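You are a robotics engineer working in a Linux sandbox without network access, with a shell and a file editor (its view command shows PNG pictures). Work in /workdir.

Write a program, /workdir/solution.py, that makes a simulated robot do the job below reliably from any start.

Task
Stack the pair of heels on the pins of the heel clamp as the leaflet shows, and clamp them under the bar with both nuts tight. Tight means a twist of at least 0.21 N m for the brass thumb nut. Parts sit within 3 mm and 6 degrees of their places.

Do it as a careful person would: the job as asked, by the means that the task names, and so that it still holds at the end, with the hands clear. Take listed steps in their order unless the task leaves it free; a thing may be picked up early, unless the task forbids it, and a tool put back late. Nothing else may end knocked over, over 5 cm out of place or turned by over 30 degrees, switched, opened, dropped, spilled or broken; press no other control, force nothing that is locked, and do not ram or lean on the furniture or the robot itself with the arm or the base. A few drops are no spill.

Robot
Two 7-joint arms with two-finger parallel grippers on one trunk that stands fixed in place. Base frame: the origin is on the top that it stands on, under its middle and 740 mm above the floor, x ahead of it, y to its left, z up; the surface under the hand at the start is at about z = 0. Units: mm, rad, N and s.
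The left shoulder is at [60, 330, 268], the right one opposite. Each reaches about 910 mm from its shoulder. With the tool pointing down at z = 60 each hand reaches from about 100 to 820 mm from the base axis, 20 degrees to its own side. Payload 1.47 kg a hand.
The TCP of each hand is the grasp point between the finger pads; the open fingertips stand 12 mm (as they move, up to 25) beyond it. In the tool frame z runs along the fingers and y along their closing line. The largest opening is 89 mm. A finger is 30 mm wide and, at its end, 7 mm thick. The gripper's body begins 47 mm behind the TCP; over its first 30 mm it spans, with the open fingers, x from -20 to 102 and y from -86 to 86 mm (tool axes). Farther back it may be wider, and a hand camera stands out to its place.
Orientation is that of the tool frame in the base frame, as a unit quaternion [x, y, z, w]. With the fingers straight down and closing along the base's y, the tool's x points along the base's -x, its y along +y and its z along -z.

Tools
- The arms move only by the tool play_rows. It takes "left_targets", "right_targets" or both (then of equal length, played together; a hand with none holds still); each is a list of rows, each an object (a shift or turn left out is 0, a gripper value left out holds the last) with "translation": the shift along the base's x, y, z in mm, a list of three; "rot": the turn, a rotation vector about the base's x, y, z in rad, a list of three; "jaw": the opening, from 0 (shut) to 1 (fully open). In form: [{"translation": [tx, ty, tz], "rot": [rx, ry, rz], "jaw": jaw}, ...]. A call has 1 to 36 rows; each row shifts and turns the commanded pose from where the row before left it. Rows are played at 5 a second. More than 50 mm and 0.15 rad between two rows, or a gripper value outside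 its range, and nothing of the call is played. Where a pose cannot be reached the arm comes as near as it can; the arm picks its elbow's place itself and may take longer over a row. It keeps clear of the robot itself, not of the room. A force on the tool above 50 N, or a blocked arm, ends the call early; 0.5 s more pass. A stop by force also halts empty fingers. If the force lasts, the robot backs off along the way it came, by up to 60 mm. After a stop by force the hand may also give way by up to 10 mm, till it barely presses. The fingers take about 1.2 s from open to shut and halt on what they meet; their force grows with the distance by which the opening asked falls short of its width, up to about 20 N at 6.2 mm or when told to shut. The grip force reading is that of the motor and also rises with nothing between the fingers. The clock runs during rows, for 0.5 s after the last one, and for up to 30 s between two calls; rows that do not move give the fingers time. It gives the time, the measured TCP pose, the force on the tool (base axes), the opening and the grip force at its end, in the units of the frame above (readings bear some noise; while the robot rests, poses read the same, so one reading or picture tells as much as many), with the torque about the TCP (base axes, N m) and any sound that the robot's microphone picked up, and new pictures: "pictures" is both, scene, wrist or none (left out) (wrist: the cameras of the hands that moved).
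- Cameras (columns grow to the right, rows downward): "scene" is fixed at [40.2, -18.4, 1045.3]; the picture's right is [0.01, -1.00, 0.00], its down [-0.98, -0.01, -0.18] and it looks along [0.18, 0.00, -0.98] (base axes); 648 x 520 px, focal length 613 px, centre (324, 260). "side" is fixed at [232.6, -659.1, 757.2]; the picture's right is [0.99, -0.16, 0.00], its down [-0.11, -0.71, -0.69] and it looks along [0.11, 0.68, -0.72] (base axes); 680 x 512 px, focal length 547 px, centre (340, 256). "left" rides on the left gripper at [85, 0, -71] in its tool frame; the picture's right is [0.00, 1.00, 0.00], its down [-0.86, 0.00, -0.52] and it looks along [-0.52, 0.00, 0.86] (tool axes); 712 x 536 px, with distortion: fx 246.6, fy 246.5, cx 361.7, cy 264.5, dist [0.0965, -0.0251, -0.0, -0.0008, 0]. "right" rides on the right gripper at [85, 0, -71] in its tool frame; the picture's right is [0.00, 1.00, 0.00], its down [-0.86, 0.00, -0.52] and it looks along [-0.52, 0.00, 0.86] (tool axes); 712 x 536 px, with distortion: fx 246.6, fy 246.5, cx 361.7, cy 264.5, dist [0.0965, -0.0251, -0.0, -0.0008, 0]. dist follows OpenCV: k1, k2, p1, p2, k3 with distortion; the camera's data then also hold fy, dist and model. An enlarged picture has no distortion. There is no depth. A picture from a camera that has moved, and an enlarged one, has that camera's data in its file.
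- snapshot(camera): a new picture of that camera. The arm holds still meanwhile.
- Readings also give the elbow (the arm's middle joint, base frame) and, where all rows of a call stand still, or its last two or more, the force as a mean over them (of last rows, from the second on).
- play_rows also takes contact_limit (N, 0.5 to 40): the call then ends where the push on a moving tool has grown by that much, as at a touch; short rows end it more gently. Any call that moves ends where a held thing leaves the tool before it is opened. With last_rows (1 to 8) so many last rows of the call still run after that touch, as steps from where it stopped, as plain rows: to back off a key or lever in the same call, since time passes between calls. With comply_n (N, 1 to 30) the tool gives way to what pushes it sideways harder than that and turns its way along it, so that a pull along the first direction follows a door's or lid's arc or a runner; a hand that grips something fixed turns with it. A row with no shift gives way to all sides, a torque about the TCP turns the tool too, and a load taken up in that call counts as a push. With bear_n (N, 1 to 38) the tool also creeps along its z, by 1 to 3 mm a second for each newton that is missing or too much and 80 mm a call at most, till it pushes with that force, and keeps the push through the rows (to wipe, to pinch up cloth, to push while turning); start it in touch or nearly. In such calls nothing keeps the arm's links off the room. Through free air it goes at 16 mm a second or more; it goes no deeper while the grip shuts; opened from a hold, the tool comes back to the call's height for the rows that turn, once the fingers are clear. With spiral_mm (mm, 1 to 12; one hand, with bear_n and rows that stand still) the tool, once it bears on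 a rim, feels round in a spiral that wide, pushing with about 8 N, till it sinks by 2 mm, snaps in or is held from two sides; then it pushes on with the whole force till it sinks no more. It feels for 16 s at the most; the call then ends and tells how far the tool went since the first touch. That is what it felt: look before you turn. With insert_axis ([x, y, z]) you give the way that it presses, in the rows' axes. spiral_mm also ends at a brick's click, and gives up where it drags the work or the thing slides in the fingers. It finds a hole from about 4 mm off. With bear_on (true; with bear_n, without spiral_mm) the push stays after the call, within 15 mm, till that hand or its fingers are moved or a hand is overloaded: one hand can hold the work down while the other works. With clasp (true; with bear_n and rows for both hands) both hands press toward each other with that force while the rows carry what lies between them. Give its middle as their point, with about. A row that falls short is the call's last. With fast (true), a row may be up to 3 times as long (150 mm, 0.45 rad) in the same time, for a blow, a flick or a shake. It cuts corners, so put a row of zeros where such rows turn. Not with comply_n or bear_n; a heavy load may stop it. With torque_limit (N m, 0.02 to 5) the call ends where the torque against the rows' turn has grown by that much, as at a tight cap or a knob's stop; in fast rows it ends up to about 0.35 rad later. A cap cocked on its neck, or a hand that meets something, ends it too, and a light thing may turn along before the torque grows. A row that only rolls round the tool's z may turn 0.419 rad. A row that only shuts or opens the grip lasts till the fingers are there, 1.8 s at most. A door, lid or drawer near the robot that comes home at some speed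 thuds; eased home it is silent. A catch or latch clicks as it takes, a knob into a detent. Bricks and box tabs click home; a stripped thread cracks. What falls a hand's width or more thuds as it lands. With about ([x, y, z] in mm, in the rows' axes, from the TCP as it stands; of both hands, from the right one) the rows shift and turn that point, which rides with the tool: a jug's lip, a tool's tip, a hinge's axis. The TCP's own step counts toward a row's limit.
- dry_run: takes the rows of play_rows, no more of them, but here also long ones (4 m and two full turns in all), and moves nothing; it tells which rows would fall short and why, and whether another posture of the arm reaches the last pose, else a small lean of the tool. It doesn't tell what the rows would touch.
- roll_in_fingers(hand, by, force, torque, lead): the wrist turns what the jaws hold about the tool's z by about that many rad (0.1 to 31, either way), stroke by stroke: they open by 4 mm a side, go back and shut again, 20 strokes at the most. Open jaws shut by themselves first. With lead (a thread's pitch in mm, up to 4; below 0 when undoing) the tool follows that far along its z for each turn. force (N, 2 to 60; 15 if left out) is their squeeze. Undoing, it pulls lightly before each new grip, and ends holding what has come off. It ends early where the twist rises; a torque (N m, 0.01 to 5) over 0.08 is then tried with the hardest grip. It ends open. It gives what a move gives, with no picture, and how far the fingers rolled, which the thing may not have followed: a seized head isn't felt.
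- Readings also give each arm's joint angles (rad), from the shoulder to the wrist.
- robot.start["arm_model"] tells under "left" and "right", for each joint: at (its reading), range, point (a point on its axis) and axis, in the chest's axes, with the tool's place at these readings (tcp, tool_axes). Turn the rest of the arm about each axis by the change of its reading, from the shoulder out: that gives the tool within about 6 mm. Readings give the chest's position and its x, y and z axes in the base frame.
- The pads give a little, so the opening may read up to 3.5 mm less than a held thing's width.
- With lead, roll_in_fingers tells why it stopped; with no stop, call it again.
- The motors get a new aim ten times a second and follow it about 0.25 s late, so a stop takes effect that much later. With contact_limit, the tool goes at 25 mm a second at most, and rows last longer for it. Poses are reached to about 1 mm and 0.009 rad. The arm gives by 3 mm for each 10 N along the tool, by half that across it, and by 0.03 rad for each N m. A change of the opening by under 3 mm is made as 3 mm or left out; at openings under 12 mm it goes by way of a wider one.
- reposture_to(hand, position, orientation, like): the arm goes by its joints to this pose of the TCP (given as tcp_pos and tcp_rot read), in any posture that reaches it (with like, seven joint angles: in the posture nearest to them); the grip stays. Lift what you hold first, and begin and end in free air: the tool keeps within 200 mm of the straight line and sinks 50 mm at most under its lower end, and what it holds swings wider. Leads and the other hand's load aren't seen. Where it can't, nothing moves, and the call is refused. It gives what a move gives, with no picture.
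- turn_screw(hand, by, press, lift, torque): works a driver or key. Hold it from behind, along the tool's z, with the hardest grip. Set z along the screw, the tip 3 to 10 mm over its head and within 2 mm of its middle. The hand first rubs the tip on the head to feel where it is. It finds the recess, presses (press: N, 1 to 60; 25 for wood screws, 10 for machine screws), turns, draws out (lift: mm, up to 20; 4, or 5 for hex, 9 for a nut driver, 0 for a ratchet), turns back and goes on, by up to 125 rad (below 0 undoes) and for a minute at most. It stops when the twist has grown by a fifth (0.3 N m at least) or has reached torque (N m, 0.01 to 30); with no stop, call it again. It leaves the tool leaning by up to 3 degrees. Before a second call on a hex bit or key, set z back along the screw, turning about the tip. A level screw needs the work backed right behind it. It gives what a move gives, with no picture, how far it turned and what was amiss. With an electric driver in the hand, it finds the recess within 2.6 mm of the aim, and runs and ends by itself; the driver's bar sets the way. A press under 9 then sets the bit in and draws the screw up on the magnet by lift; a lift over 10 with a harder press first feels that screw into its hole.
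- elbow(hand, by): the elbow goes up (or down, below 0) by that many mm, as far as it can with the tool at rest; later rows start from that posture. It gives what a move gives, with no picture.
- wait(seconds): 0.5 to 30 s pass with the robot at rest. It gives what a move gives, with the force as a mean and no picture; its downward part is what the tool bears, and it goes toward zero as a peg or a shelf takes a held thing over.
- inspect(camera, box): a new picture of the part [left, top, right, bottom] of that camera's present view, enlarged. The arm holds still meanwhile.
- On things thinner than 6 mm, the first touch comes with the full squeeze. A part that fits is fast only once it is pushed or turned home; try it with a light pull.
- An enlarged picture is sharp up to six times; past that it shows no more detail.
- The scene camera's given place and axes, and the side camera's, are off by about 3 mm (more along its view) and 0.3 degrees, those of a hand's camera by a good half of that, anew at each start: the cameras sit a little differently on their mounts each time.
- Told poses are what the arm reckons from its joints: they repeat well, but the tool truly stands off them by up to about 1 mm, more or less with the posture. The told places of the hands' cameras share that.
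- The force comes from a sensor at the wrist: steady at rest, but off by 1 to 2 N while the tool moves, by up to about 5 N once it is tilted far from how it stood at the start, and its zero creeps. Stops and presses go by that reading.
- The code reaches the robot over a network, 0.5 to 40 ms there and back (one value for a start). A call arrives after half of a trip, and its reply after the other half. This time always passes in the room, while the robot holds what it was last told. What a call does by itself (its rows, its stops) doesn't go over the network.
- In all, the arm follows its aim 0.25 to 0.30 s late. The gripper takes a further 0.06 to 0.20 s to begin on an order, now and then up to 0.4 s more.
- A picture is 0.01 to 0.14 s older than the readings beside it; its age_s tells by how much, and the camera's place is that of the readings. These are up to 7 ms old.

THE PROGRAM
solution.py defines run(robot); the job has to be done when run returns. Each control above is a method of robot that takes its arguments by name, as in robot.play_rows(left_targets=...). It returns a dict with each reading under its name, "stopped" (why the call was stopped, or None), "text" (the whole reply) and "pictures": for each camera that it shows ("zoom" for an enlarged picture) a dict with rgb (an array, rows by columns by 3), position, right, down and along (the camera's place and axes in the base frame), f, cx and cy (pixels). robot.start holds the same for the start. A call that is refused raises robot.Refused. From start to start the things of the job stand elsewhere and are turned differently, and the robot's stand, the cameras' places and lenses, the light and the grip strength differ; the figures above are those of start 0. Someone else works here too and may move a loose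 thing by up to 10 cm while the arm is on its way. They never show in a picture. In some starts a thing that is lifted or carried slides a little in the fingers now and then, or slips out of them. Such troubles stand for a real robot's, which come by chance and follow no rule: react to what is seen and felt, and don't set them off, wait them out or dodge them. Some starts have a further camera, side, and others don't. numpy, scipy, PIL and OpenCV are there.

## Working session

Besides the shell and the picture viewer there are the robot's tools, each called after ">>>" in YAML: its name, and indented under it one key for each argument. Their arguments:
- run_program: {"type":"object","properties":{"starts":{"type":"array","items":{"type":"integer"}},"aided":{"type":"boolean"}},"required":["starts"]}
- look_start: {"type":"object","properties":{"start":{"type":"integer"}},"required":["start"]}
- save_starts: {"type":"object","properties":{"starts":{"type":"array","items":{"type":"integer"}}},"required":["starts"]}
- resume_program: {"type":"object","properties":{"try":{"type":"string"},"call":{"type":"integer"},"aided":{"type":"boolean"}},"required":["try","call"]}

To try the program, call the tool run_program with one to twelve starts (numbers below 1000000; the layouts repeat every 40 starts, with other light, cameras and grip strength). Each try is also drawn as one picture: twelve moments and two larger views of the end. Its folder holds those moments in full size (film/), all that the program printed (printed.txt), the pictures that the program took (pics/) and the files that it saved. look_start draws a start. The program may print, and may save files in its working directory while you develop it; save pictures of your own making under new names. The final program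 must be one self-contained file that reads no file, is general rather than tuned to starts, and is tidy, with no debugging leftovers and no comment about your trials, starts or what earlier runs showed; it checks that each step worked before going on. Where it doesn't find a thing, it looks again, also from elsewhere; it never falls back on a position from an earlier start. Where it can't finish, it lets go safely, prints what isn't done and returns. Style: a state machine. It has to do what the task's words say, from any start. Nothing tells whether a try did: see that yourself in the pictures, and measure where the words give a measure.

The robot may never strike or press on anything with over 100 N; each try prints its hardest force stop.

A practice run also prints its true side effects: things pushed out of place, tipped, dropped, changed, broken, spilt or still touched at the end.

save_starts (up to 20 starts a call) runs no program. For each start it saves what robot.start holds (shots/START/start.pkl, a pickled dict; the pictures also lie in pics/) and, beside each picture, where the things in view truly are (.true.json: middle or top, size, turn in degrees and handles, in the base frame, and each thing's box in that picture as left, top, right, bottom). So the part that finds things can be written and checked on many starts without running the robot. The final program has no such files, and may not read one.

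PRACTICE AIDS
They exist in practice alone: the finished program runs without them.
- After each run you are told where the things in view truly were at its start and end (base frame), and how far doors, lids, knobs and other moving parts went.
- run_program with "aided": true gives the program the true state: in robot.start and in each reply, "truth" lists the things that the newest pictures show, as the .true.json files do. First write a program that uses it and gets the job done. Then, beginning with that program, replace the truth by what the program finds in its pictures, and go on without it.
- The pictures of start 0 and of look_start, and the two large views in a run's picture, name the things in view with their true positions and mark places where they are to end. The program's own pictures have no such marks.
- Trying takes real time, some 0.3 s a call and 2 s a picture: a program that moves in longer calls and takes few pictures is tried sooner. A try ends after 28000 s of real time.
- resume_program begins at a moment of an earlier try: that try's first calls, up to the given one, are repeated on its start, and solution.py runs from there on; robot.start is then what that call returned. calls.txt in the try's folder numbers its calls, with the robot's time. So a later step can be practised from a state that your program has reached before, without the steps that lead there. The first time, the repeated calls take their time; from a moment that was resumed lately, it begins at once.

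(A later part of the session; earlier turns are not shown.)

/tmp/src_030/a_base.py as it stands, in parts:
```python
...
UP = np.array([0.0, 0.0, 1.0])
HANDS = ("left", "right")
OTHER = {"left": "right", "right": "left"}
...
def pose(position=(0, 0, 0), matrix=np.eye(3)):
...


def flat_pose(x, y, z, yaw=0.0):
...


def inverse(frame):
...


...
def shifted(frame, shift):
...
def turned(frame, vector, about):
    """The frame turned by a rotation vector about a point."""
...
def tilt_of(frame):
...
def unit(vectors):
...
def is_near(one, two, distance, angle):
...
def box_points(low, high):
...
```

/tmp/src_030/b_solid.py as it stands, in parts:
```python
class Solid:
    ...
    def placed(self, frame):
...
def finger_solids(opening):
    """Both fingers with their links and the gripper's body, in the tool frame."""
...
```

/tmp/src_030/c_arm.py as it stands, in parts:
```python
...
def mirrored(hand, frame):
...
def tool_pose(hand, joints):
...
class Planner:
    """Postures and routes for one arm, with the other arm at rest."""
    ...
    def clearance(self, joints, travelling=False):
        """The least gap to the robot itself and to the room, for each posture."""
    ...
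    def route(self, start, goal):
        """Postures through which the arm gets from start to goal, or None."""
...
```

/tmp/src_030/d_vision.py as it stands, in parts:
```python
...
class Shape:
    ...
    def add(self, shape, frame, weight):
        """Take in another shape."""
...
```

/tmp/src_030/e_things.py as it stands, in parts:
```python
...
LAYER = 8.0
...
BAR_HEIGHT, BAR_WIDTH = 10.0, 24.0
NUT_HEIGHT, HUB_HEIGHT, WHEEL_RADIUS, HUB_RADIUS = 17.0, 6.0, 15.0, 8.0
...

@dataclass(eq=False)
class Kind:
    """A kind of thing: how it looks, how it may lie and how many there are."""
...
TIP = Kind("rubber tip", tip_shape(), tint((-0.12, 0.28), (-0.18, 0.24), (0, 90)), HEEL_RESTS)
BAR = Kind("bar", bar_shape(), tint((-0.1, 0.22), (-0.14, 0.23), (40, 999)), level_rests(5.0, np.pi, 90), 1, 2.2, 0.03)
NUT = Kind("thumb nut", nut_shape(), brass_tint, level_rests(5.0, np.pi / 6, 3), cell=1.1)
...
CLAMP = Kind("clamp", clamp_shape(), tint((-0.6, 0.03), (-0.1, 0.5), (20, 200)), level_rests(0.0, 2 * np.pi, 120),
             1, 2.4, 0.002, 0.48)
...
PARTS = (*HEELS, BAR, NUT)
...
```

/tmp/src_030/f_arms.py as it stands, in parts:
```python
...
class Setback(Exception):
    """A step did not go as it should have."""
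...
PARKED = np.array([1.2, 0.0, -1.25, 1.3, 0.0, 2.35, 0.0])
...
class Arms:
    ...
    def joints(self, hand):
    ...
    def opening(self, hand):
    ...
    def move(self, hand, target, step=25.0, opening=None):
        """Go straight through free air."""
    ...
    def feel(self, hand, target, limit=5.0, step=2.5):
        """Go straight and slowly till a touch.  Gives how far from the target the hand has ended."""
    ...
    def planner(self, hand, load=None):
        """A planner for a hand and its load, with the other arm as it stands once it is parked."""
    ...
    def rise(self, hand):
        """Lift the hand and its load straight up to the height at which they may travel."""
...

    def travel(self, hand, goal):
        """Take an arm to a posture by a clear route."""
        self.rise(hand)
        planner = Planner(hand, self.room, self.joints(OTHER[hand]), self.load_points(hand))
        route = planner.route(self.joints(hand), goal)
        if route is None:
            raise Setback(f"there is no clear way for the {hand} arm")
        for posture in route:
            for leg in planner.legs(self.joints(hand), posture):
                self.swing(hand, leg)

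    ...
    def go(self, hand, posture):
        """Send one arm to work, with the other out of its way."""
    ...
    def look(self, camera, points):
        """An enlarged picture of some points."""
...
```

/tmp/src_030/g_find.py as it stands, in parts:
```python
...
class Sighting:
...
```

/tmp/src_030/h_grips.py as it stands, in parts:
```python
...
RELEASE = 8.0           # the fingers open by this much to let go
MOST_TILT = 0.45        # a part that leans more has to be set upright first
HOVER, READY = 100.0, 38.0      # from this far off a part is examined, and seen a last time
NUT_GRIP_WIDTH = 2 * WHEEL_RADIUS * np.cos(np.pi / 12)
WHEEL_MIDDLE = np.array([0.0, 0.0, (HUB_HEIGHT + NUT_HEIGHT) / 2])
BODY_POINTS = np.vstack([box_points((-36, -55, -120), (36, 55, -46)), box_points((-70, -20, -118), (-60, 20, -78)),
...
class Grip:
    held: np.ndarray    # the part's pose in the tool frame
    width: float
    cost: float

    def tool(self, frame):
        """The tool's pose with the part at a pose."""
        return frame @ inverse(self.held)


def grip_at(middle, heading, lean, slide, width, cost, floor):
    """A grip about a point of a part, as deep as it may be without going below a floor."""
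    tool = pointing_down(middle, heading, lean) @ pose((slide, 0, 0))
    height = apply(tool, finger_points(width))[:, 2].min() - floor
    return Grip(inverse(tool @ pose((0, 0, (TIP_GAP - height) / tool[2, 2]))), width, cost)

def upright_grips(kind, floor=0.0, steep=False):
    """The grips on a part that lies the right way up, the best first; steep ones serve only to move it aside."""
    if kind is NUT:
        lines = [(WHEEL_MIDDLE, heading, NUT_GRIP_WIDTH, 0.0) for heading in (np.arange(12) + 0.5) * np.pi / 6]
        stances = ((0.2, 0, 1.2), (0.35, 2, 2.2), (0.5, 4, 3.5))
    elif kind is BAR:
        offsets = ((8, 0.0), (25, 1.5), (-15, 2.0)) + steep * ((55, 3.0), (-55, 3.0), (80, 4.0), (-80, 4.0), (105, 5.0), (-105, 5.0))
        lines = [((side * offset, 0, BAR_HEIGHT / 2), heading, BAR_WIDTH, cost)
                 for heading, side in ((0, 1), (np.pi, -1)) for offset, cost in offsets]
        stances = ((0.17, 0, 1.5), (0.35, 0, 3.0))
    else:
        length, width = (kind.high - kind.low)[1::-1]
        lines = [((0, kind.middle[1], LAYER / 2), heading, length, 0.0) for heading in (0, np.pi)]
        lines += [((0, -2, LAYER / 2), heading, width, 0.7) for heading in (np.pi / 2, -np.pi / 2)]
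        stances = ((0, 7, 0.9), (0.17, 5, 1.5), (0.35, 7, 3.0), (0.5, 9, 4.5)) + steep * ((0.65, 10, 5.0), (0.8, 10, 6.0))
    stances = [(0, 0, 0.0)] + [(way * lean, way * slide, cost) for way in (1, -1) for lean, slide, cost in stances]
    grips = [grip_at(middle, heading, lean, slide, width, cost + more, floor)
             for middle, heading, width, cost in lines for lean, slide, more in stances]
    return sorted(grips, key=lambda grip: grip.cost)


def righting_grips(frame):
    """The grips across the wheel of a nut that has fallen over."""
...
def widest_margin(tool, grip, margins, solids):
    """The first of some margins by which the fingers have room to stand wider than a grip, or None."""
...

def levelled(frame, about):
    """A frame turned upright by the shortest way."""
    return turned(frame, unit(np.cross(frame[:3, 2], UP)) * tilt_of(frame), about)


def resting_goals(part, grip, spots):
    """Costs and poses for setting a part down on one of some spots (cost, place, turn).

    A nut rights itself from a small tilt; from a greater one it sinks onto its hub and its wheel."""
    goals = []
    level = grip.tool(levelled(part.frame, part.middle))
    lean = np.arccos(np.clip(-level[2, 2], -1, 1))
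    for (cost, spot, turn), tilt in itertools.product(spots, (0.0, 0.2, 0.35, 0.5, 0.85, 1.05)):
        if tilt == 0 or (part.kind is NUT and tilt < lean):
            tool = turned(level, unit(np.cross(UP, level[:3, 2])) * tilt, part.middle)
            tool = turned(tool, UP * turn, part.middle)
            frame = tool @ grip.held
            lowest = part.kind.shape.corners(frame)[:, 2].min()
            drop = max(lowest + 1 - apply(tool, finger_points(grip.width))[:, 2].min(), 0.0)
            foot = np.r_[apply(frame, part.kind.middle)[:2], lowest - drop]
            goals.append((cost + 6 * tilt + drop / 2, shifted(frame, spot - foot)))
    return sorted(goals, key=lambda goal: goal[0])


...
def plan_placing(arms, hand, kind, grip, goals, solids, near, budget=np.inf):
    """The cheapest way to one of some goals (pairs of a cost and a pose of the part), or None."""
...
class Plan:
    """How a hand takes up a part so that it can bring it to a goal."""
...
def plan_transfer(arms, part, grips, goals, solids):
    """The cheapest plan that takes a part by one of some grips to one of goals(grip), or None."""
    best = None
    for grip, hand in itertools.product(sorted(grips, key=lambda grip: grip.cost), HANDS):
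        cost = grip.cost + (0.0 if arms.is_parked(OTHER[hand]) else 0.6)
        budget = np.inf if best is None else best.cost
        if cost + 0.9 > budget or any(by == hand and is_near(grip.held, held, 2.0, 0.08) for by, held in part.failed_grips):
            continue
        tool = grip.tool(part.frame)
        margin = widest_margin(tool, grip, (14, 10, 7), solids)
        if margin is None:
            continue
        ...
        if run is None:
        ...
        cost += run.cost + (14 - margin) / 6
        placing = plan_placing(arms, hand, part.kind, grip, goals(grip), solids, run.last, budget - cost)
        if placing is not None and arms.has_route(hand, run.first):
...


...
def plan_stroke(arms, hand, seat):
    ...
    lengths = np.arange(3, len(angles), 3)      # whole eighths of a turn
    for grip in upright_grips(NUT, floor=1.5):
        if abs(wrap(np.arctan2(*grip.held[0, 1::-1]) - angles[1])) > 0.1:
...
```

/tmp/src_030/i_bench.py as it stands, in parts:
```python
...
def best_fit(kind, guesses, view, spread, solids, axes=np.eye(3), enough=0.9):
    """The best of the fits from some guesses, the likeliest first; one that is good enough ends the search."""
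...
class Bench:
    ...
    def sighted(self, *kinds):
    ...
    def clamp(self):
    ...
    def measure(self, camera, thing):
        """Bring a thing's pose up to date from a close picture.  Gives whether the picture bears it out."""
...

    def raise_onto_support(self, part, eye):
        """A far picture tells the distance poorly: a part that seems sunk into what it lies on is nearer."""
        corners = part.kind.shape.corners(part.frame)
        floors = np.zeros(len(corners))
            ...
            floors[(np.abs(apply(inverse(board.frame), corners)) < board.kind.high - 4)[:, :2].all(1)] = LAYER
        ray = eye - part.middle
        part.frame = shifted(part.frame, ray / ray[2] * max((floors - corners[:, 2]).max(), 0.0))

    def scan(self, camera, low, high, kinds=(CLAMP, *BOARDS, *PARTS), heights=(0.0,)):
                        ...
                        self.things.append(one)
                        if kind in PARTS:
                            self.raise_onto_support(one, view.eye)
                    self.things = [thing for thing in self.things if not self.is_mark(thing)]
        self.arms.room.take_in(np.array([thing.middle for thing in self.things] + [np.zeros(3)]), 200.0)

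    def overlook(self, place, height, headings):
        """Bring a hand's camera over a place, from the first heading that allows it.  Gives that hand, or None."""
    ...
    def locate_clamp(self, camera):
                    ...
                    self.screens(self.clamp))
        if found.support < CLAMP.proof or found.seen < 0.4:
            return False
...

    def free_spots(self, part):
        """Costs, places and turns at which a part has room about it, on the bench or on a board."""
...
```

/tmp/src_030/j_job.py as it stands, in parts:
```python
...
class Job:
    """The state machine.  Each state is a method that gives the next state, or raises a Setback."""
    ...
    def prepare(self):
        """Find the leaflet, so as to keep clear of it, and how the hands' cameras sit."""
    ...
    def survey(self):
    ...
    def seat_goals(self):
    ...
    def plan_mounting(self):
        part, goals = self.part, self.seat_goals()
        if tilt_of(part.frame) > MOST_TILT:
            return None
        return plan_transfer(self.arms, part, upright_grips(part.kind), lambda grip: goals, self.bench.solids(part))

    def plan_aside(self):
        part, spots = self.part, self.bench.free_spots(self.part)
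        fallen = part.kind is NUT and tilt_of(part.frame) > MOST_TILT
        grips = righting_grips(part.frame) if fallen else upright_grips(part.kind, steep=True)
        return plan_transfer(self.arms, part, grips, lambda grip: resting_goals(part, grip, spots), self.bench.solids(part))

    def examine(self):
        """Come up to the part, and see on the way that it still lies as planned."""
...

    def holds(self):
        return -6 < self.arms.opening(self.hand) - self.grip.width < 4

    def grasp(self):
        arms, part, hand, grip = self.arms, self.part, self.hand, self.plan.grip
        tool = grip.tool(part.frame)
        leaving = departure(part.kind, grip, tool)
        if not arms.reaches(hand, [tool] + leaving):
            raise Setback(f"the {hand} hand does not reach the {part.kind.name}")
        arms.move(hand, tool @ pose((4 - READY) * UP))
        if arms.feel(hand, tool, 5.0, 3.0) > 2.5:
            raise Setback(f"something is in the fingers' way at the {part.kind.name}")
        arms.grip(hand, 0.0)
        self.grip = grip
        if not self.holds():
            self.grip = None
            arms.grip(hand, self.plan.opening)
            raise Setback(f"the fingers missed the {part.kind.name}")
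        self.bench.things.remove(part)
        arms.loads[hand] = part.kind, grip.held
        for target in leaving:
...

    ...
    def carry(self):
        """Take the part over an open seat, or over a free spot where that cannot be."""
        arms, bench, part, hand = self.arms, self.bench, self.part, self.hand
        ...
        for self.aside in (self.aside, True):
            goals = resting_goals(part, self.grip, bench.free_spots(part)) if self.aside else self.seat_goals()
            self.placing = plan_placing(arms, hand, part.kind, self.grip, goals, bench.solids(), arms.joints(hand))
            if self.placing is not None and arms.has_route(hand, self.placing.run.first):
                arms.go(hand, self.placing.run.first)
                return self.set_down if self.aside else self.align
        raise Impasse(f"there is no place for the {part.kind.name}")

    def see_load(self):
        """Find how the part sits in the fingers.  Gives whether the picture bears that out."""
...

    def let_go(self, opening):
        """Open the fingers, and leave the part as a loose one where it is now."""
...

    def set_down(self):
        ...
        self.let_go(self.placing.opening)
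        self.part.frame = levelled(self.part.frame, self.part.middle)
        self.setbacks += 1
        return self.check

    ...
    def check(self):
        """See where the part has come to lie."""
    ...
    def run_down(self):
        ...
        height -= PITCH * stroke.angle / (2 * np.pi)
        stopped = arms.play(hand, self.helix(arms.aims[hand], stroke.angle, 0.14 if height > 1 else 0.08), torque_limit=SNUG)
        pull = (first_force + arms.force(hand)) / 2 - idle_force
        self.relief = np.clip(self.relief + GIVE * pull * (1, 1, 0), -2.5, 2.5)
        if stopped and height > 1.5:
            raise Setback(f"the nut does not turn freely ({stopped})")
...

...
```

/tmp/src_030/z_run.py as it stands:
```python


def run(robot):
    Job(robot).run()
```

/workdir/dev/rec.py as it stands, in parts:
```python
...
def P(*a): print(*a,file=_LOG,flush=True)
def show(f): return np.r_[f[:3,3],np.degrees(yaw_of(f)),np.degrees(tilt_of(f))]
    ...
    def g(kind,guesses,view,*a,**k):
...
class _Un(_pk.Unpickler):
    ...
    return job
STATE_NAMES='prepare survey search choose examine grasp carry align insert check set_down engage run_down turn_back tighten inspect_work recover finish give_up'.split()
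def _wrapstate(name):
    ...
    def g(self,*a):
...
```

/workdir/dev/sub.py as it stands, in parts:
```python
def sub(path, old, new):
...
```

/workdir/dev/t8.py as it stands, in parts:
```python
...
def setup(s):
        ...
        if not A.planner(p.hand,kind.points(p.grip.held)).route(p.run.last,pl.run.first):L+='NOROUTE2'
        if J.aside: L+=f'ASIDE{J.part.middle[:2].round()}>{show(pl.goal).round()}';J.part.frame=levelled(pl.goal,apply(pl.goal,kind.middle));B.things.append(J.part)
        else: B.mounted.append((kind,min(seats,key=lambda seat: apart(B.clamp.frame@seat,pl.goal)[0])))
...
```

```bash
cd /workdir/dev; python3 - <<'EOF'
from sub import sub
H='/workdir/src/h_grips.py';J='/workdir/src/j_job.py';B='/workdir/src/i_bench.py';E='/workdir/src/e_things.py'
sub(H,'''    cost: float

    def tool(self, frame):
        """The tool's pose with the part at a pose."""
        return frame @ inverse(self.held)
''','''    cost: float

    @property
    def from_below(self):
        """Whether the hand holds the part by its lower side."""
        return self.held[2, 2] > 0.6

    def tool(self, frame):
        """The tool's pose with the part at a pose."""
        return frame @ inverse(self.held)
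''')
sub(H,'''def upright_grips(kind, floor=0.0, steep=False):
    """The grips on a part that lies the right way up, the best first; steep ones serve only to move it aside."""
    if kind is NUT:
        lines = [(WHEEL_MIDDLE, heading, NUT_GRIP_WIDTH, 0.0) for heading in (np.arange(12) + 0.5) * np.pi / 6]
        stances = ((0.2, 0, 1.2), (0.35, 2, 2.2), (0.5, 4, 3.5))
    elif kind is BAR:
        offsets = ((8, 0.0), (25, 1.5), (-15, 2.0)) + steep * ((55, 3.0), (-55, 3.0), (80, 4.0), (-80, 4.0), (105, 5.0), (-105, 5.0))
        lines = [((side * offset, 0, BAR_HEIGHT / 2), heading, BAR_WIDTH, cost)
                 for heading, side in ((0, 1), (np.pi, -1)) for offset, cost in offsets]
        stances = ((0.17, 0, 1.5), (0.35, 0, 3.0))
    else:
        length, width = (kind.high - kind.low)[1::-1]
        lines = [((0, kind.middle[1], LAYER / 2), heading, length, 0.0) for heading in (0, np.pi)]
        lines += [((0, -2, LAYER / 2), heading, width, 0.7) for heading in (np.pi / 2, -np.pi / 2)]
        stances = ((0, 7, 0.9), (0.17, 5, 1.5), (0.35, 7, 3.0), (0.5, 9, 4.5)) + steep * ((0.65, 10, 5.0), (0.8, 10, 6.0))
    stances = [(0, 0, 0.0)] + [(way * lean, way * slide, cost) for way in (1, -1) for lean, slide, cost in stances]
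    grips = [grip_at(middle, heading, lean, slide, width, cost + more, floor)
             for middle, heading, width, cost in lines for lean, slide, more in stances]
    return sorted(grips, key=lambda grip: grip.cost)
''','''def grips_along(lines, stances):
    """The grips on some lines (middle, heading, width, cost, floor), straight and in stances (lean, slide, cost) to either side."""
    stances = [(0, 0, 0.0)] + [(way * lean, way * slide, cost) for way in (1, -1) for lean, slide, cost in stances]
    grips = [grip_at(middle, heading, lean, slide, width, cost + more, floor)
             for middle, heading, width, cost, floor in lines for lean, slide, more in stances]
    return sorted(grips, key=lambda grip: grip.cost)


def wheel_grips(floors):
    lines = [(WHEEL_MIDDLE, heading, NUT_GRIP_WIDTH, floor / 4, floor) for heading in FLAT_HEADINGS for floor in floors]
    return grips_along(lines, ((0.2, 0, 1.2), (0.35, 2, 2.2), (0.5, 4, 3.5)))


def upright_grips(kind, steep=False):
    """The grips on a part that lies the right way up, the best first; steep ones serve only to move it aside."""
    if kind is NUT:
        return wheel_grips((0.0, HUB_HEIGHT + 1))
    if kind is BAR:
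        offsets = [(8, 0.0), (25, 1.5), (-15, 2.0)]
        offsets += steep * [(way * offset, cost) for offset, cost in ((55, 3.0), (80, 4.0), (105, 5.0)) for way in (1, -1)]
        lines = [((side * offset, 0, BAR_HEIGHT / 2), heading, BAR_WIDTH, cost, 0.0)
                 for heading, side in ((0, 1), (np.pi, -1)) for offset, cost in offsets]
        return grips_along(lines, ((0.17, 0, 1.5), (0.35, 0, 3.0)))
    length, width = (kind.high - kind.low)[1::-1]
    lines = [((0, kind.middle[1], LAYER / 2), heading, length, 0.0, 0.0) for heading in (0, np.pi)]
    lines += [((0, -2, LAYER / 2), heading, width, 0.7, 0.0) for heading in (np.pi / 2, -np.pi / 2)]
    stances = [(0, 7, 0.9), (0.17, 5, 1.5), (0.35, 7, 3.0), (0.5, 9, 4.5)]
    return grips_along(lines, stances + steep * [(0.65, 10, 5.0), (0.8, 10, 6.0)])


def overturned_grips(kind):
    """The grips on a part that lies upside down; a nut is taken by its hub."""
    if kind is NUT:
        floor = NUT_HEIGHT - HUB_HEIGHT - 0.5
        lines = [(UP * (NUT_HEIGHT - HUB_HEIGHT / 2), heading, 2 * HUB_RADIUS, 0.0, floor) for heading in FLAT_HEADINGS]
        grips = grips_along(lines, ((0.2, 7, 1.5), (0.35, 8, 3.0), (0.5, 9, 4.5)))
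    else:
        grips = upright_grips(kind, steep=True)
    return [replace(grip, held=overturned(grip.held, kind.middle[2])) for grip in grips]
''')
sub(H,'''WHEEL_MIDDLE = np''','''FLAT_HEADINGS = (np.arange(12) + 0.5) * np.pi / 6       # with these the fingers lie flat on two teeth each
WHEEL_MIDDLE = np''')
sub(H,'''def levelled(frame, about):
    """A frame turned upright by the shortest way."""
    return turned(frame, unit(np.cross(frame[:3, 2], UP)) * tilt_of(frame), about)
''','''def levelled(frame, about, upside_down=False):
    """A frame turned level by the shortest way."""
    normal = frame[:3, 2] * (-1 if upside_down else 1)
    return turned(frame, unit(np.cross(normal, UP)) * np.arccos(np.clip(normal[2], -1, 1)), about)


def overturned(frame, height):
    """A frame turned over about a line along its y, at a height over its origin."""
    return frame @ pose(UP * 2 * height, np.diag([-1.0, 1.0, -1.0]))


def is_overturned(frame):
    return tilt_of(frame) > np.pi - 0.6


def meeting_goals(hand, grip):
    """Costs and poses at which a hand holds a part out to the other one."""
    tool = mirrored(hand, pose(MEETING_PLACE, np.array([(0, 1, 0), (0, 0, 1), (1, 0, 0)])))
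    return [(abs(roll), tool @ flat_pose(0, 0, 0, roll) @ grip.held) for roll in (0.0, 0.5, -0.5)]
''')
sub(H,'''HOVER, READY''','''MEETING_PLACE = (290.0, -21.0, 210.0)       # where the right hand holds a part out to the left one
HOVER, READY''')
sub(H,'''    level = grip.tool(levelled(part.frame, part.middle))
''','''    level = grip.tool(levelled(part.frame, part.middle, grip.from_below))
''')
sub(H,'''(part.kind is NUT and tilt < lean):''','''(part.kind is NUT and tilt < lean and not grip.from_below):''')
sub(H,'one of goals(grip), or None','one of goals(hand, grip), or None')
sub(H,'grip, goals(grip), solids','grip, goals(hand, grip), solids')
sub(H,'''@dataclass
class Stroke:''','''def plan_taking(arms, hand, part, grips):
    """A plan by which a hand takes a part out of the other one's fingers, or None."""
    giver = OTHER[hand]
    solids = [solid.placed(arms.tool(giver)) for solid in finger_solids(arms.opening(giver))]
    for grip in grips:
        tool = grip.tool(part.frame)
        margin = widest_margin(tool, grip, (14,), solids)
        run = margin and arms.planner(hand).run([tool @ pose(-HOVER * UP), tool])
        if run:
            return Plan(hand, grip, grip.width + margin, run, grip.cost + run.cost)
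    return None


@dataclass
class Stroke:''')
sub(H,'upright_grips(NUT, floor=1.5)','wheel_grips((1.5,))')

sub(J,'''        part, goals = self.part, self.seat_goals()
        if tilt_of(part.frame) > MOST_TILT:
            return None
        return plan_transfer(self.arms, part, upright_grips(part.kind), lambda grip: goals, self.bench.solids(part))
''','''        part, solids, goals = self.part, self.bench.solids(self.part), self.seat_goals()
        if is_overturned(part.frame):
            return plan_transfer(self.arms, part, overturned_grips(part.kind), meeting_goals, solids)
        if tilt_of(part.frame) < MOST_TILT:
            return plan_transfer(self.arms, part, upright_grips(part.kind), lambda *_: goals, solids)
        return None
''')
sub(J,'''        part, spots = self.part, self.bench.free_spots(self.part)
        fallen = part.kind is NUT and tilt_of(part.frame) > MOST_TILT
        grips = righting_grips(part.frame) if fallen else upright_grips(part.kind, steep=True)
        return plan_transfer(self.arms, part, grips, lambda grip: resting_goals(part, grip, spots), self.bench.solids(part))
''','''        part, solids, spots = self.part, self.bench.solids(self.part), self.bench.free_spots(self.part)
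        if is_overturned(part.frame):
            return None
        fallen = part.kind is NUT and tilt_of(part.frame) > MOST_TILT
        grips = righting_grips(part.frame) if fallen else upright_grips(part.kind, steep=True)
        return plan_transfer(self.arms, part, grips, lambda _, grip: resting_goals(part, grip, spots), solids)
''')
sub(J,'''        """Take the part over an open seat, or over a free spot where that cannot be."""''','''        """Take the part over an open seat or to the other hand; where that cannot be, over a free spot."""''')
sub(J,'''            goals = resting_goals(part, self.grip, bench.free_spots(part)) if self.aside else self.seat_goals()
''','''            if self.aside:
                goals, sequel = resting_goals(part, self.grip, bench.free_spots(part)), self.set_down
            elif self.grip.from_below:
                goals, sequel = meeting_goals(hand, self.grip), self.hand_over
            else:
                goals, sequel = self.seat_goals(), self.align
''')
sub(J,'''                return self.set_down if self.aside else self.align
''','''                return sequel
''')
sub(J,'''    def let_go(self, opening):''','''    def hand_over(self):
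        """Turn a part the right way up: the other hand takes it by its upper side."""
        arms, part, giver, taker = self.arms, self.part, self.hand, OTHER[self.hand]
        self.aside = True
        self.see_load()
        plan = plan_taking(arms, taker, part, upright_grips(part.kind))
        if plan is None:
            raise Setback(f"the {taker} hand cannot take the {part.kind.name} over")
        arms.travel(taker, plan.run.first)
        arms.grip(taker, plan.opening)
        if self.closes_on(taker, plan.grip):
            self.plan, self.grip, self.aside = plan, plan.grip, False
            arms.loads = {taker: (part.kind, plan.grip.held)}
        free = OTHER[self.hand]
        arms.grip(free, arms.opening(free) + RELEASE)
        arms.move(free, arms.aims[free] @ pose(-HOVER * UP), 12.0)
        if free == taker:
            raise Setback(f"the {taker} hand did not get hold of the {part.kind.name}")
        return self.carry

    def let_go(self, opening):''')
sub(J,'''        self.part.frame = levelled(self.part.frame, self.part.middle)
''','''        self.part.frame = levelled(self.part.frame, self.part.middle, planned.from_below)
''')
sub(J,'''        arms.move(hand, tool @ pose((4 - READY) * UP))
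        if arms.feel(hand, tool, 5.0, 3.0) > 2.5:
            raise Setback(f"something is in the fingers' way at the {part.kind.name}")
        arms.grip(hand, 0.0)
        self.grip = grip
        if not self.holds():
            self.grip = None
            arms.grip(hand, self.plan.opening)
            raise Setback(f"the fingers missed the {part.kind.name}")
        self.bench.things.remove(part)
''','''        if not self.closes_on(self.plan):
            raise Setback(f"the fingers did not get hold of the {part.kind.name}")
        self.grip = grip
        self.bench.things.remove(part)
''')
sub(J,'''    def holds(self):
        return -6 < self.arms.opening(self.hand) - self.grip.width < 4
''','''    def holds(self):
        return self.grip.suits(self.arms.opening(self.hand))

    def closes_on(self, plan):
        """Bring open fingers gently about the part and shut them.  Gives whether they have it; if not, they are open."""
        arms, hand, tool = self.arms, plan.hand, plan.grip.tool(self.part.frame)
        arms.move(hand, tool @ pose((4 - READY) * UP))
        if arms.feel(hand, tool, 5.0, 3.0) > 2.5:
            return False
        arms.grip(hand, 0.0)
        if plan.grip.suits(arms.opening(hand)):
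            return True
        arms.grip(hand, plan.opening)
        return False
''')
sub(J,'''        if self.closes_on(taker, plan.grip):
            self.plan, self.grip, self.aside = plan, plan.grip, False
            arms.loads = {taker: (part.kind, plan.grip.held)}
        free = OTHER[self.hand]
        arms.grip(free, arms.opening(free) + RELEASE)
        arms.move(free, arms.aims[free] @ pose(-HOVER * UP), 12.0)
        if free == taker:
            raise Setback(f"the {taker} hand did not get hold of the {part.kind.name}")
        return self.carry
''','''        if not self.closes_on(plan):
            arms.withdraw(taker)
            raise Setback(f"the {taker} hand did not get hold of the {part.kind.name}")
        arms.grip(giver, self.plan.opening)
        self.plan, self.grip, self.aside = plan, plan.grip, False
        arms.loads = {taker: (part.kind, plan.grip.held)}
        arms.withdraw(giver)
        return self.carry
''')
sub('/workdir/src/f_arms.py','''    def travel(self, hand, goal):''','''    def withdraw(self, hand):
        """Draw a hand back along its fingers."""
        self.move(hand, self.aims[hand] @ pose(-100 * UP), 12.0)

    def travel(self, hand, goal):''')
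sub(H,'''    def tool(self, frame):
        """The tool's pose with the part at a pose."""
        return frame @ inverse(self.held)
''','''    def tool(self, frame):
        """The tool's pose with the part at a pose."""
        return frame @ inverse(self.held)

    def suits(self, opening):
        """Whether shut fingers that read this opening have the part between them."""
        return -6 < opening - self.width < 4
''')
sub(J,'0.14 if height > 1 else 0.08','0.14 if height > 1.5 else 0.08')
sub(J,'if stopped and height > 1.5:','if stopped and height > 2.5:')
sub(B,'''                        if kind in PARTS:
                            self.raise_onto_support(one, view.eye)
''','''                        self.raise_onto_support(one, view.eye)
''')
sub(B,'''        if found.support < CLAMP.proof or found.seen < 0.4:''','''        if found.support < CLAMP.proof or found.seen < (0.2 if is_near(found.frame, self.clamp.frame, 2.0, 0.01) else 0.4):''')
sub(B,'''    def raise_onto_support(self, part, eye):
        """A far picture tells the distance poorly: a part that seems sunk into what it lies on is nearer."""
        corners = part.kind.shape.corners(part.frame)''','''    def raise_onto_support(self, thing, eye):
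        """A far picture tells the distance poorly: a thing that seems sunk into what it lies on is nearer."""
        corners = thing.kind.shape.corners(thing.frame)''')
sub(B,'''        ray = eye - part.middle
        part.frame = shifted(part.frame, ray''','''        ray = eye - thing.middle
        thing.frame = shifted(thing.frame, ray''')
sub('/workdir/dev/rec.py','set_down engage','set_down hand_over engage')
sub('/workdir/dev/t8.py',"J.part.frame=levelled(pl.goal","J.part.frame=levelled(pl.goal")
EOF
cd ..; ./build.sh dev/rec.py src/z_run.py; cat > dev/t45.py <<'EOF'
from t8 import *
J=setup(0);A=J.arms;B=J.bench
for kind in (TIP,NUT):
  for giver in HANDS:
    seen=set()
    for grip in overturned_grips(kind):
        key=(round(grip.cost,2),round(grip.width),round(grip.held[0,2],2))
        if key in seen: continue
        seen.add(key)
        pl=plan_placing(A,giver,kind,grip,meeting_goals(giver,grip),B.solids(),None)
        tool=grip.tool(pl.goal)
        save=dict(A.readings)
        A.readings[giver+'_joint angles']=pl.run.first;T=tool_pose(giver,pl.run.first);A.readings[giver+'_tcp_pos']=T[:3,3];A.readings[giver+'_tcp_rot']=Rotation.from_matrix(T[:3,:3]).as_quat();A.readings[giver+'_opening']=grip.width
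        part=Sighting(kind,T@grip.held,1);t0=time.time()
        p=plan_taking(A,OTHER[giver],part,upright_grips(kind))
        L=f'{kind.name} {giver} {key} below{grip.from_below} q{pl.run.first.round(1)} '
        if p:
            P2=Planner(OTHER[giver],A.room,pl.run.first);r=P2.route(PARKED,p.run.first)
            L+=f'-> g{p.grip.cost:.1f} w{p.grip.width:.0f} c{p.cost:.1f} route{r and len(r)} gap{P2.clearance(p.run.first[None])[0]:.0f} z{p.grip.tool(part.frame)[:3,2].round(1)} {time.time()-t0:.1f}s'
        else: L+='NONE'
        print(L,flush=True);A.readings=save
EOF
python3 dev/t45.py 2>&1 | cut -c1-200 | awk 'NR%2==1 || /NONE/'
```

```text
rubber tip left (0.0, 48, np.float64(0.0)) belowTrue q[ 0.3 -0.3 -0.   2.9  1.8  1.4 -2.7] -> g0.7 w44 c1.1 route4 gap66 z[-0.  1. -0.] 1.5s
rubber tip left (0.9, 48, np.float64(0.0)) belowTrue q[ 0.3 -0.3 -0.   2.9  1.8  1.4 -2.7] -> g0.7 w44 c1.1 route2 gap34 z[-0.  1. -0.] 0.3s
rubber tip left (1.5, 48, np.float64(0.17)) belowTrue q[ 0.3 -0.3 -0.   2.9  1.8  1.4 -2.7] -> g0.7 w44 c1.0 route3 gap68 z[ 0.   1.  -0.2] 1.0s
rubber tip left (2.2, 44, np.float64(-0.17)) belowTrue q[ 0.3 -0.3 -0.   2.9  1.8  1.4 -2.7] -> g0.0 w48 c0.2 route2 gap48 z[-0.   1.   0.2] 0.3s
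rubber tip left (3.0, 48, np.float64(-0.34)) belowTrue q[ 0.3 -0.3 -0.   2.9  1.8  1.4 -2.7] -> g0.7 w44 c1.1 route2 gap26 z[-0.   0.9  0.3] 0.4s
rubber tip left (3.7, 44, np.float64(-0.34)) belowTrue q[ 0.3 -0.3 -0.   2.9  1.8  1.4 -2.7] -> g0.0 w48 c0.3 route2 gap28 z[-0.   0.9  0.3] 0.3s
rubber tip left (4.5, 48, np.float64(-0.48)) belowTrue q[ 0.3 -0.3 -0.   2.9  1.8  1.4 -2.7] NONE
rubber tip left (5.0, 48, np.float64(-0.61)) belowTrue q[ 0.3 -0.3 -0.   2.9  1.8  1.4 -2.7] NONE
rubber tip left (5.2, 44, np.float64(-0.48)) belowTrue q[ 0.3 -0.3 -0.   2.9  1.8  1.4 -2.7] NONE
rubber tip left (5.7, 44, np.float64(-0.61)) belowTrue q[ 0.3 -0.3 -0.   2.9  1.8  1.4 -2.7] NONE
rubber tip left (6.0, 48, np.float64(-0.72)) belowTrue q[ 0.3 -0.3 -0.   2.9  1.8  1.4 -2.7] NONE
rubber tip left (6.7, 44, np.float64(-0.72)) belowTrue q[ 0.3 -0.3 -0.   2.9  1.8  1.4 -2.7] NONE
rubber tip right (0.0, 48, np.float64(0.0)) belowTrue q[ 0.3 -0.3 -0.   2.9  1.8  1.4 -2.7] -> g0.7 w44 c1.0 route2 gap35 z[-0. -1. -0.] 0.3s
rubber tip right (0.9, 48, np.float64(0.0)) belowTrue q[ 0.3 -0.3 -0.   2.9  1.8  1.4 -2.7] -> g0.7 w44 c1.0 route2 gap36 z[-0. -1. -0.] 0.3s
rubber tip right (1.5, 48, np.float64(0.17)) belowTrue q[ 0.3 -0.3 -0.   2.9  1.8  1.4 -2.7] -> g0.7 w44 c1.0 route4 gap48 z[ 0.  -1.  -0.2] 1.0s
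rubber tip right (2.2, 44, np.float64(-0.17)) belowTrue q[ 0.3 -0.3 -0.   2.9  1.8  1.4 -2.7] -> g0.0 w48 c0.2 route3 gap51 z[-0.  -1.   0.2] 0.6s
rubber tip right (3.0, 48, np.float64(-0.34)) belowTrue q[ 0.3 -0.3 -0.   2.9  1.8  1.4 -2.7] -> g0.7 w44 c1.1 route2 gap26 z[-0.  -0.9  0.3] 0.5s
rubber tip right (3.7, 44, np.float64(-0.34)) belowTrue q[ 0.3 -0.3 -0.   2.9  1.8  1.4 -2.7] -> g0.0 w48 c0.3 route3 gap28 z[-0.  -0.9  0.3] 0.5s
rubber tip right (4.5, 48, np.float64(-0.48)) belowTrue q[ 0.3 -0.3 -0.   2.9  1.8  1.4 -2.7] NONE
rubber tip right (5.0, 48, np.float64(-0.61)) belowTrue q[ 0.3 -0.3 -0.   2.9  1.8  1.4 -2.7] NONE
rubber tip right (5.2, 44, np.float64(-0.48)) belowTrue q[ 0.3 -0.3 -0.   2.9  1.8  1.4 -2.7] NONE
rubber tip right (5.7, 44, np.float64(-0.61)) belowTrue q[ 0.3 -0.3 -0.   2.9  1.8  1.4 -2.7] NONE
rubber tip right (6.0, 48, np.float64(-0.72)) belowTrue q[ 0.3 -0.3 -0.   2.9  1.8  1.4 -2.7] NONE
rubber tip right (6.7, 44, np.float64(-0.72)) belowTrue q[ 0.3 -0.3 -0.   2.9  1.8  1.4 -2.7] NONE
thumb nut left (0.0, 16, np.float64(0.0)) belowTrue q[ 0.3 -0.3 -0.   2.9  1.8  1.4 -2.7] -> g1.8 w29 c2.1 route2 gap37 z[-0.  1. -0.] 0.5s
thumb nut left (1.5, 16, np.float64(0.2)) belowTrue q[ 0.3 -0.3 -0.   2.9  1.8  1.4 -2.7] -> g0.0 w29 c0.3 route3 gap69 z[ 0.   1.  -0.2] 1.1s
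thumb nut left (3.0, 16, np.float64(0.34)) belowTrue q[ 0.3 -0.3 -0.   2.9  1.8  1.4 -2.7] -> g0.0 w29 c0.2 route3 gap74 z[ 0.   0.9 -0.3] 1.1s
thumb nut left (4.5, 16, np.float64(0.48)) belowTrue q[ 0.3 -0.3 -0.   2.9  1.8  1.4 -2.7] -> g0.0 w29 c0.2 route1 gap72 z[ 0.   0.9 -0.5] 0.1s
thumb nut right (1.5, 16, np.float64(-0.2)) belowTrue q[ 0.3 -0.3 -0.   2.9  1.8  1.4 -2.7] -> g0.0 w29 c0.2 route3 gap59 z[-0.  -1.   0.2] 0.7s
thumb nut right (3.0, 16, np.float64(-0.34)) belowTrue q[ 0.3 -0.3 -0.   2.9  1.8  1.4 -2.7] -> g0.0 w29 c0.5 route3 gap24 z[-0.  -0.9  0.3] 0.7s
thumb nut right (4.5, 16, np.float64(-0.48)) belowTrue q[ 0.3 -0.3 -0.   2.9  1.8  1.4 -2.7] -> g1.2 w29 c1.4 route3 gap30 z[-0.  -1.   0.3] 1.1s
```

```bash
cd /workdir/dev; python3 - <<'EOF'
from sub import sub
H='/workdir/src/h_grips.py';J='/workdir/src/j_job.py'
sub(H,'''    """Costs and poses at which a hand holds a part out to the other one."""
    tool = mirrored(hand, pose(MEETING_PLACE, np.array([(0, 1, 0), (0, 0, 1), (1, 0, 0)])))
    return [(abs(roll), tool @ flat_pose(0, 0, 0, roll) @ grip.held) for roll in (0.0, 0.5, -0.5)]
''','''    """Costs and poses at which a hand holds a part out to the other one, which is not to come from below."""
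    tool = mirrored(hand, pose(MEETING_PLACE, np.array([(0, 1, 0), (0, 0, 1), (1, 0, 0)])))
    goals = [tool @ flat_pose(0, 0, 0, roll) @ grip.held for roll in (0.0, 0.6, -0.6, 2.5, -2.5)]
    return [(0.0, goal) for goal in goals if goal[2, 2] > -0.2]
''')
sub(H,'''def plan_taking(arms, hand, part, grips):''','''def plan_taking(arms, hand, part):''')
sub(H,'''    for grip in grips:
        tool = grip.tool(part.frame)
        margin = widest_margin(tool, grip, (14,), solids)''','''    for grip in wheel_grips((HUB_HEIGHT + 1,)) if part.kind is NUT else upright_grips(part.kind):
        tool = grip.tool(part.frame)
        margin = widest_margin(tool, grip, (14,), solids)''')
sub(J,'plan_taking(arms, taker, part, upright_grips(part.kind))','plan_taking(arms, taker, part)')
sub('/workdir/dev/t45.py',',part,upright_grips(kind))',',part)')
EOF
cd ..; ./build.sh dev/rec.py src/z_run.py; python3 dev/t45.py 2>&1 | sed 's/np.float64//' | cut -c1-200 | awk 'NR%3==1 || /NONE/ || /None/'
cat > dev/p_flip.py <<'EOF'


_measured=measured
def measured(thing,view,solids):
    if is_overturned(thing.frame): return best_fit(thing.kind,[thing.frame],view,(6,6,6,.15,.15,.15),solids)
    return _measured(thing,view,solids)
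_taking=plan_taking
def _taking2(arms,hand,part):
    giver = OTHER[hand]
    solids = [solid.placed(arms.tool(giver)) for solid in finger_solids(arms.opening(giver))]
    for grip in overturned_grips(part.kind):
        tool = grip.tool(part.frame)
        margin = widest_margin(tool, grip, (14,), solids)
        run = margin and arms.planner(hand).run([tool @ pose(-HOVER * UP), tool])
        if run:
            return Plan(hand, grip, grip.width + margin, run, grip.cost + run.cost)
def overturn(job,kind):
    global plan_taking
    arms,bench=job.arms,job.bench
    for attempt in range(3):
        plans=[(plan_transfer(arms,p,[g for g in (wheel_grips((7.,)) if kind is NUT else upright_grips(kind)) if g.cost<2],meeting_goals,bench.solids(p)),p) for p in bench.sighted(kind) if tilt_of(p.frame)<.4]
        job.plan,job.part=min([x for x in plans if x[0]],key=lambda x:x[0].cost)
        job.aside=False
        try:
            job.examine();job.grasp();break
        except Setback: arms.rise(job.hand)
    pl=plan_placing(arms,job.hand,kind,job.grip,meeting_goals(job.hand,job.grip),bench.solids(),arms.joints(job.hand))
    arms.go(job.hand,pl.run.first)
    plan_taking=_taking2
    try: job.hand_over()
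    finally: plan_taking=_taking
    job.aside=True;job.carry();job.set_down();job.setbacks=0
    P('OVERTURNED',kind.name,show(job.part.frame));job.check()
    for h,heading in ((230.,0.),(300.,1.)):
        hand=bench.overlook(job.part.middle[:2]+(h-230)*np.array([0,1.]),h,heading+np.array([0,.5,-.5]))
        if hand:
            P('FAR',kind.name,arms.look(hand,box_points((*job.part.middle[:2]-150,0),(*job.part.middle[:2]+150,0))).n)
            bench.measure(hand,job.part)
def back(job):
    job.aside=False;job.plan=job.plan_mounting()
    job.examine();job.grasp();job.carry();job.hand_over();job.see_load()
    job.aside=True;job.carry();job.set_down();job.setbacks=0;job.check()
    P('BACK',job.part.kind.name,show(job.part.frame))
def run(robot):
    job=Job(robot);job.prepare();job.survey()
    for kind in (TIP,NUT):
        try:
            overturn(job,kind);back(job)
        except Exception as e:
            P(_tb.format_exc());print('failed',kind.name,repr(e)[:200])
            if job.grip is not None and job.holds(): return
            job.grip=None;job.arms.loads={}
EOF
./build.sh dev/rec.py dev/p_flip.py; python3 -c "import solution"
```

```text
rubber tip left (0.0, 48, (0.0)) belowTrue q[ 0.3 -0.3 -0.   2.9  1.8  1.4 -2.7] -> g0.7 w44 c1.1 route4 gap66 z[-0.  1. -0.] 1.7s
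rubber tip left (1.5, 48, (-0.17)) belowTrue q[ 0.3 -0.3 -0.   2.9  1.8  1.4 -2.7] -> g0.7 w44 c0.9 route2 gap51 z[-0.   1.   0.2] 0.2s
rubber tip left (2.2, 44, (-0.17)) belowTrue q[ 0.3 -0.3 -0.   2.9  1.8  1.4 -2.7] -> g0.0 w48 c0.2 route2 gap48 z[-0.   1.   0.2] 0.3s
rubber tip left (3.0, 48, (0.34)) belowTrue q[ 0.3 -0.3 -0.   2.9  1.8  1.4 -2.7] -> g0.7 w44 c0.9 route3 gap70 z[ 0.   0.9 -0.3] 1.3s
rubber tip left (4.5, 48, (-0.48)) belowTrue q[ 0.3 -0.3  0.   2.9  1.8  1.4  1.1] -> g0.7 w44 c1.1 route3 gap39 z[-0.3  0.9 -0.4] 1.0s
rubber tip left (5.0, 48, (0.61)) belowTrue q[ 0.3 -0.3 -0.   2.9  1.8  1.4 -2.7] -> g0.7 w44 c0.8 route1 gap71 z[ 0.   0.8 -0.6] 0.1s
rubber tip left (5.7, 44, (-0.61)) belowTrue q[ 0.3 -0.3  0.   2.9  1.8  1.4  1.1] -> g0.0 w48 c0.8 route2 gap71 z[-0.4  0.8 -0.5] 0.4s
rubber tip left (6.0, 48, (0.72)) belowTrue q[ 0.3 -0.3 -0.   2.9  1.8  1.4 -2.7] -> g0.7 w44 c0.8 route1 gap71 z[ 0.   0.7 -0.7] 0.1s
rubber tip right (0.0, 48, (0.0)) belowTrue q[ 0.3 -0.3 -0.   2.9  1.8  1.4 -2.7] -> g0.7 w44 c1.0 route2 gap35 z[-0. -1. -0.] 0.4s
rubber tip right (1.5, 48, (-0.17)) belowTrue q[ 0.3 -0.3 -0.   2.9  1.8  1.4 -2.7] -> g0.7 w44 c0.9 route3 gap53 z[-0.  -1.   0.2] 0.6s
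rubber tip right (2.2, 44, (-0.17)) belowTrue q[ 0.3 -0.3 -0.   2.9  1.8  1.4 -2.7] -> g0.0 w48 c0.2 route3 gap51 z[-0.  -1.   0.2] 0.6s
rubber tip right (3.0, 48, (0.34)) belowTrue q[ 0.3 -0.3 -0.   2.9  1.8  1.4 -2.7] -> g0.7 w44 c0.9 route4 gap70 z[ 0.  -0.9 -0.3] 1.6s
rubber tip right (4.5, 48, (-0.48)) belowTrue q[ 0.3 -0.3  0.   2.9  1.8  1.4 -0.2] -> g0.7 w44 c1.3 route3 gap52 z[ 0.3 -0.9 -0.4] 0.8s
rubber tip right (5.0, 48, (0.61)) belowTrue q[ 0.3 -0.3 -0.   2.9  1.8  1.4 -2.7] -> g0.7 w44 c0.9 route5 gap71 z[ 0.  -0.8 -0.6] 1.2s
rubber tip right (5.7, 44, (-0.61)) belowTrue q[ 0.3 -0.3  0.   2.9  1.8  1.4 -0.2] -> g0.0 w48 c0.4 route3 gap69 z[ 0.4 -0.8 -0.5] 0.7s
rubber tip right (6.0, 48, (0.72)) belowTrue q[ 0.3 -0.3 -0.   2.9  1.8  1.4 -2.7] -> g0.7 w44 c0.9 route4 gap71 z[ 0.  -0.7 -0.7] 1.2s
thumb nut left (0.0, 16, (0.0)) belowTrue q[ 0.3 -0.3 -0.   2.9  1.8  1.4 -2.7] -> g1.8 w29 c2.1 route2 gap37 z[-0.  1. -0.] 0.3s
thumb nut left (3.0, 16, (-0.34)) belowTrue q[ 0.3 -0.3  0.   2.9  1.8  1.4  1.1] -> g1.8 w29 c1.9 route2 gap81 z[-0.2  0.9 -0.3] 0.4s
thumb nut left (4.5, 16, (0.48)) belowTrue q[ 0.3 -0.3 -0.   2.9  1.8  1.4 -2.7] -> g1.8 w29 c1.9 route1 gap75 z[ 0.   0.9 -0.5] 0.1s
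thumb nut right (1.5, 16, (0.2)) belowTrue q[ 0.3 -0.3 -0.   2.9  1.8  1.4 -2.7] -> g1.8 w29 c2.1 route1 gap38 z[ 0.  -1.  -0.2] 0.1s
thumb nut right (4.5, 16, (-0.48)) belowTrue q[ 0.3 -0.3  0.   2.9  1.8  1.4 -0.2] -> g1.8 w29 c2.4 route3 gap46 z[ 0.3 -0.9 -0.4] 0.9s
```

>>> run_program:
  starts: [83,100]

```text
start 83: the program ran to its end; ended at 168 s after 102 calls; force stops 0; side effects: hl top1 is still touched; picture: runs/031_start83/film.png
truly, at the start (base frame, mm): heel clamp middle [277.0, -283.0, 32.0], turned 86.0 degrees; wide heel lift middle [206.0, -54.0, 12.0], turned 5.0 degrees; wide heel lift middle [430.0, 28.0, 9.0], turned -93.0 degrees; medium heel lift middle [377.0, -74.0, 12.0], turned -94.0 degrees; medium heel lift middle [323.0, 34.0, 12.0], turned 167.0 degrees; narrow heel lift middle [288.0, -75.0, 12.0], turned -86.0 degrees; narrow heel lift middle [198.0, 16.0, 12.0], turned -82.0 degrees; rubber heel tip middle [174.0, -312.0, 4.0], turned 25.0 degrees; rubber heel tip middle [376.0, -464.0, 12.0], turned -83.0 degrees; clamp bar middle [171.0, -608.0, 13.0], turned -157.0 degrees; brass thumb nut middle [346.0, -534.0, 17.0], turned 180.0 degrees; brass thumb nut middle [327.0, -583.0, 17.0], turned -64.0 degrees; heel leaflet middle [543.0, -290.0, 133.0], turned -90.0 degrees; lift board middle [288.0, -29.0, 4.0], turned -89.0 degrees; clamp parts board middle [293.0, -530.0, 4.0], turned -90.0 degrees
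truly, at the end (base frame, mm): heel clamp middle [277.0, -283.0, 32.0], turned 86.0 degrees; wide heel lift middle [206.0, -54.0, 12.0], turned 5.0 degrees; wide heel lift middle [430.0, 28.0, 9.0], turned -93.0 degrees; medium heel lift middle [377.0, -74.0, 12.0], turned -94.0 degrees; medium heel lift middle [323.0, 34.0, 12.0], turned 167.0 degrees; narrow heel lift middle [288.0, -75.0, 12.0], turned -86.0 degrees; narrow heel lift middle [198.0, 16.0, 12.0], turned -82.0 degrees; rubber heel tip middle [174.0, -312.0, 4.0], turned 25.0 degrees; rubber heel tip middle [380.0, -202.0, 99.0], turned -8.0 degrees; clamp bar middle [171.0, -608.0, 13.0], turned -157.0 degrees; brass thumb nut middle [346.0, -534.0, 17.0], turned 180.0 degrees; brass thumb nut middle [327.0, -583.0, 17.0], turned -64.0 degrees; heel leaflet middle [543.0, -290.0, 133.0], turned -90.0 degrees; lift board middle [288.0, -29.0, 4.0], turned -89.0 degrees; clamp parts board middle [293.0, -530.0, 4.0], turned -90.0 degrees
failed rubber tip Setback('the rubber tip is not where it was let go')

start 100: the program ran to its end; ended at 289 s after 182 calls; force stops 0; side effects: none; picture: runs/031_start100/film.png
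truly, at the start (base frame, mm): heel clamp middle [276.0, 78.0, 32.0], turned 148.0 degrees; wide heel lift middle [202.0, 237.0, 4.0], turned 50.0 degrees; wide heel lift middle [383.0, 406.0, 12.0], turned -87.0 degrees; medium heel lift middle [394.0, 321.0, 12.0], turned 127.0 degrees; medium heel lift middle [246.0, 360.0, 12.0], turned 8.0 degrees; narrow heel lift middle [312.0, 302.0, 12.0], turned -178.0 degrees; narrow heel lift middle [181.0, 442.0, 12.0], turned -131.0 degrees; rubber heel tip middle [97.0, -93.0, 4.0], turned -43.0 degrees; rubber heel tip middle [307.0, -101.0, 12.0], turned -176.0 degrees; clamp bar middle [172.0, -194.0, 13.0], turned -15.0 degrees; brass thumb nut middle [324.0, -193.0, 17.0], turned -101.0 degrees; brass thumb nut middle [391.0, -181.0, 17.0], turned 90.0 degrees; heel leaflet middle [543.0, 110.0, 133.0], turned -90.0 degrees; lift board middle [293.0, 360.0, 4.0], turned -90.0 degrees; clamp parts board middle [293.0, -130.0, 4.0], turned -90.0 degrees
truly, at the end (base frame, mm): heel clamp middle [276.0, 78.0, 32.0], turned 148.0 degrees; wide heel lift middle [202.0, 237.0, 4.0], turned 50.0 degrees; wide heel lift middle [383.0, 406.0, 12.0], turned -87.0 degrees; medium heel lift middle [394.0, 321.0, 12.0], turned 127.0 degrees; medium heel lift middle [246.0, 360.0, 12.0], turned 8.0 degrees; narrow heel lift middle [312.0, 302.0, 12.0], turned -178.0 degrees; narrow heel lift middle [181.0, 442.0, 12.0], turned -131.0 degrees; rubber heel tip middle [97.0, -93.0, 4.0], turned -43.0 degrees; rubber heel tip middle [300.0, -90.0, 12.0], turned 7.0 degrees; clamp bar middle [172.0, -194.0, 13.0], turned -15.0 degrees; brass thumb nut middle [361.0, 150.0, 9.0], turned -33.0 degrees; brass thumb nut middle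 [391.0, -181.0, 17.0], turned 90.0 degrees; heel leaflet middle [543.0, 110.0, 133.0], turned -90.0 degrees; lift board middle [293.0, 360.0, 4.0], turned -90.0 degrees; clamp parts board middle [293.0, -130.0, 4.0], turned -90.0 degrees
```

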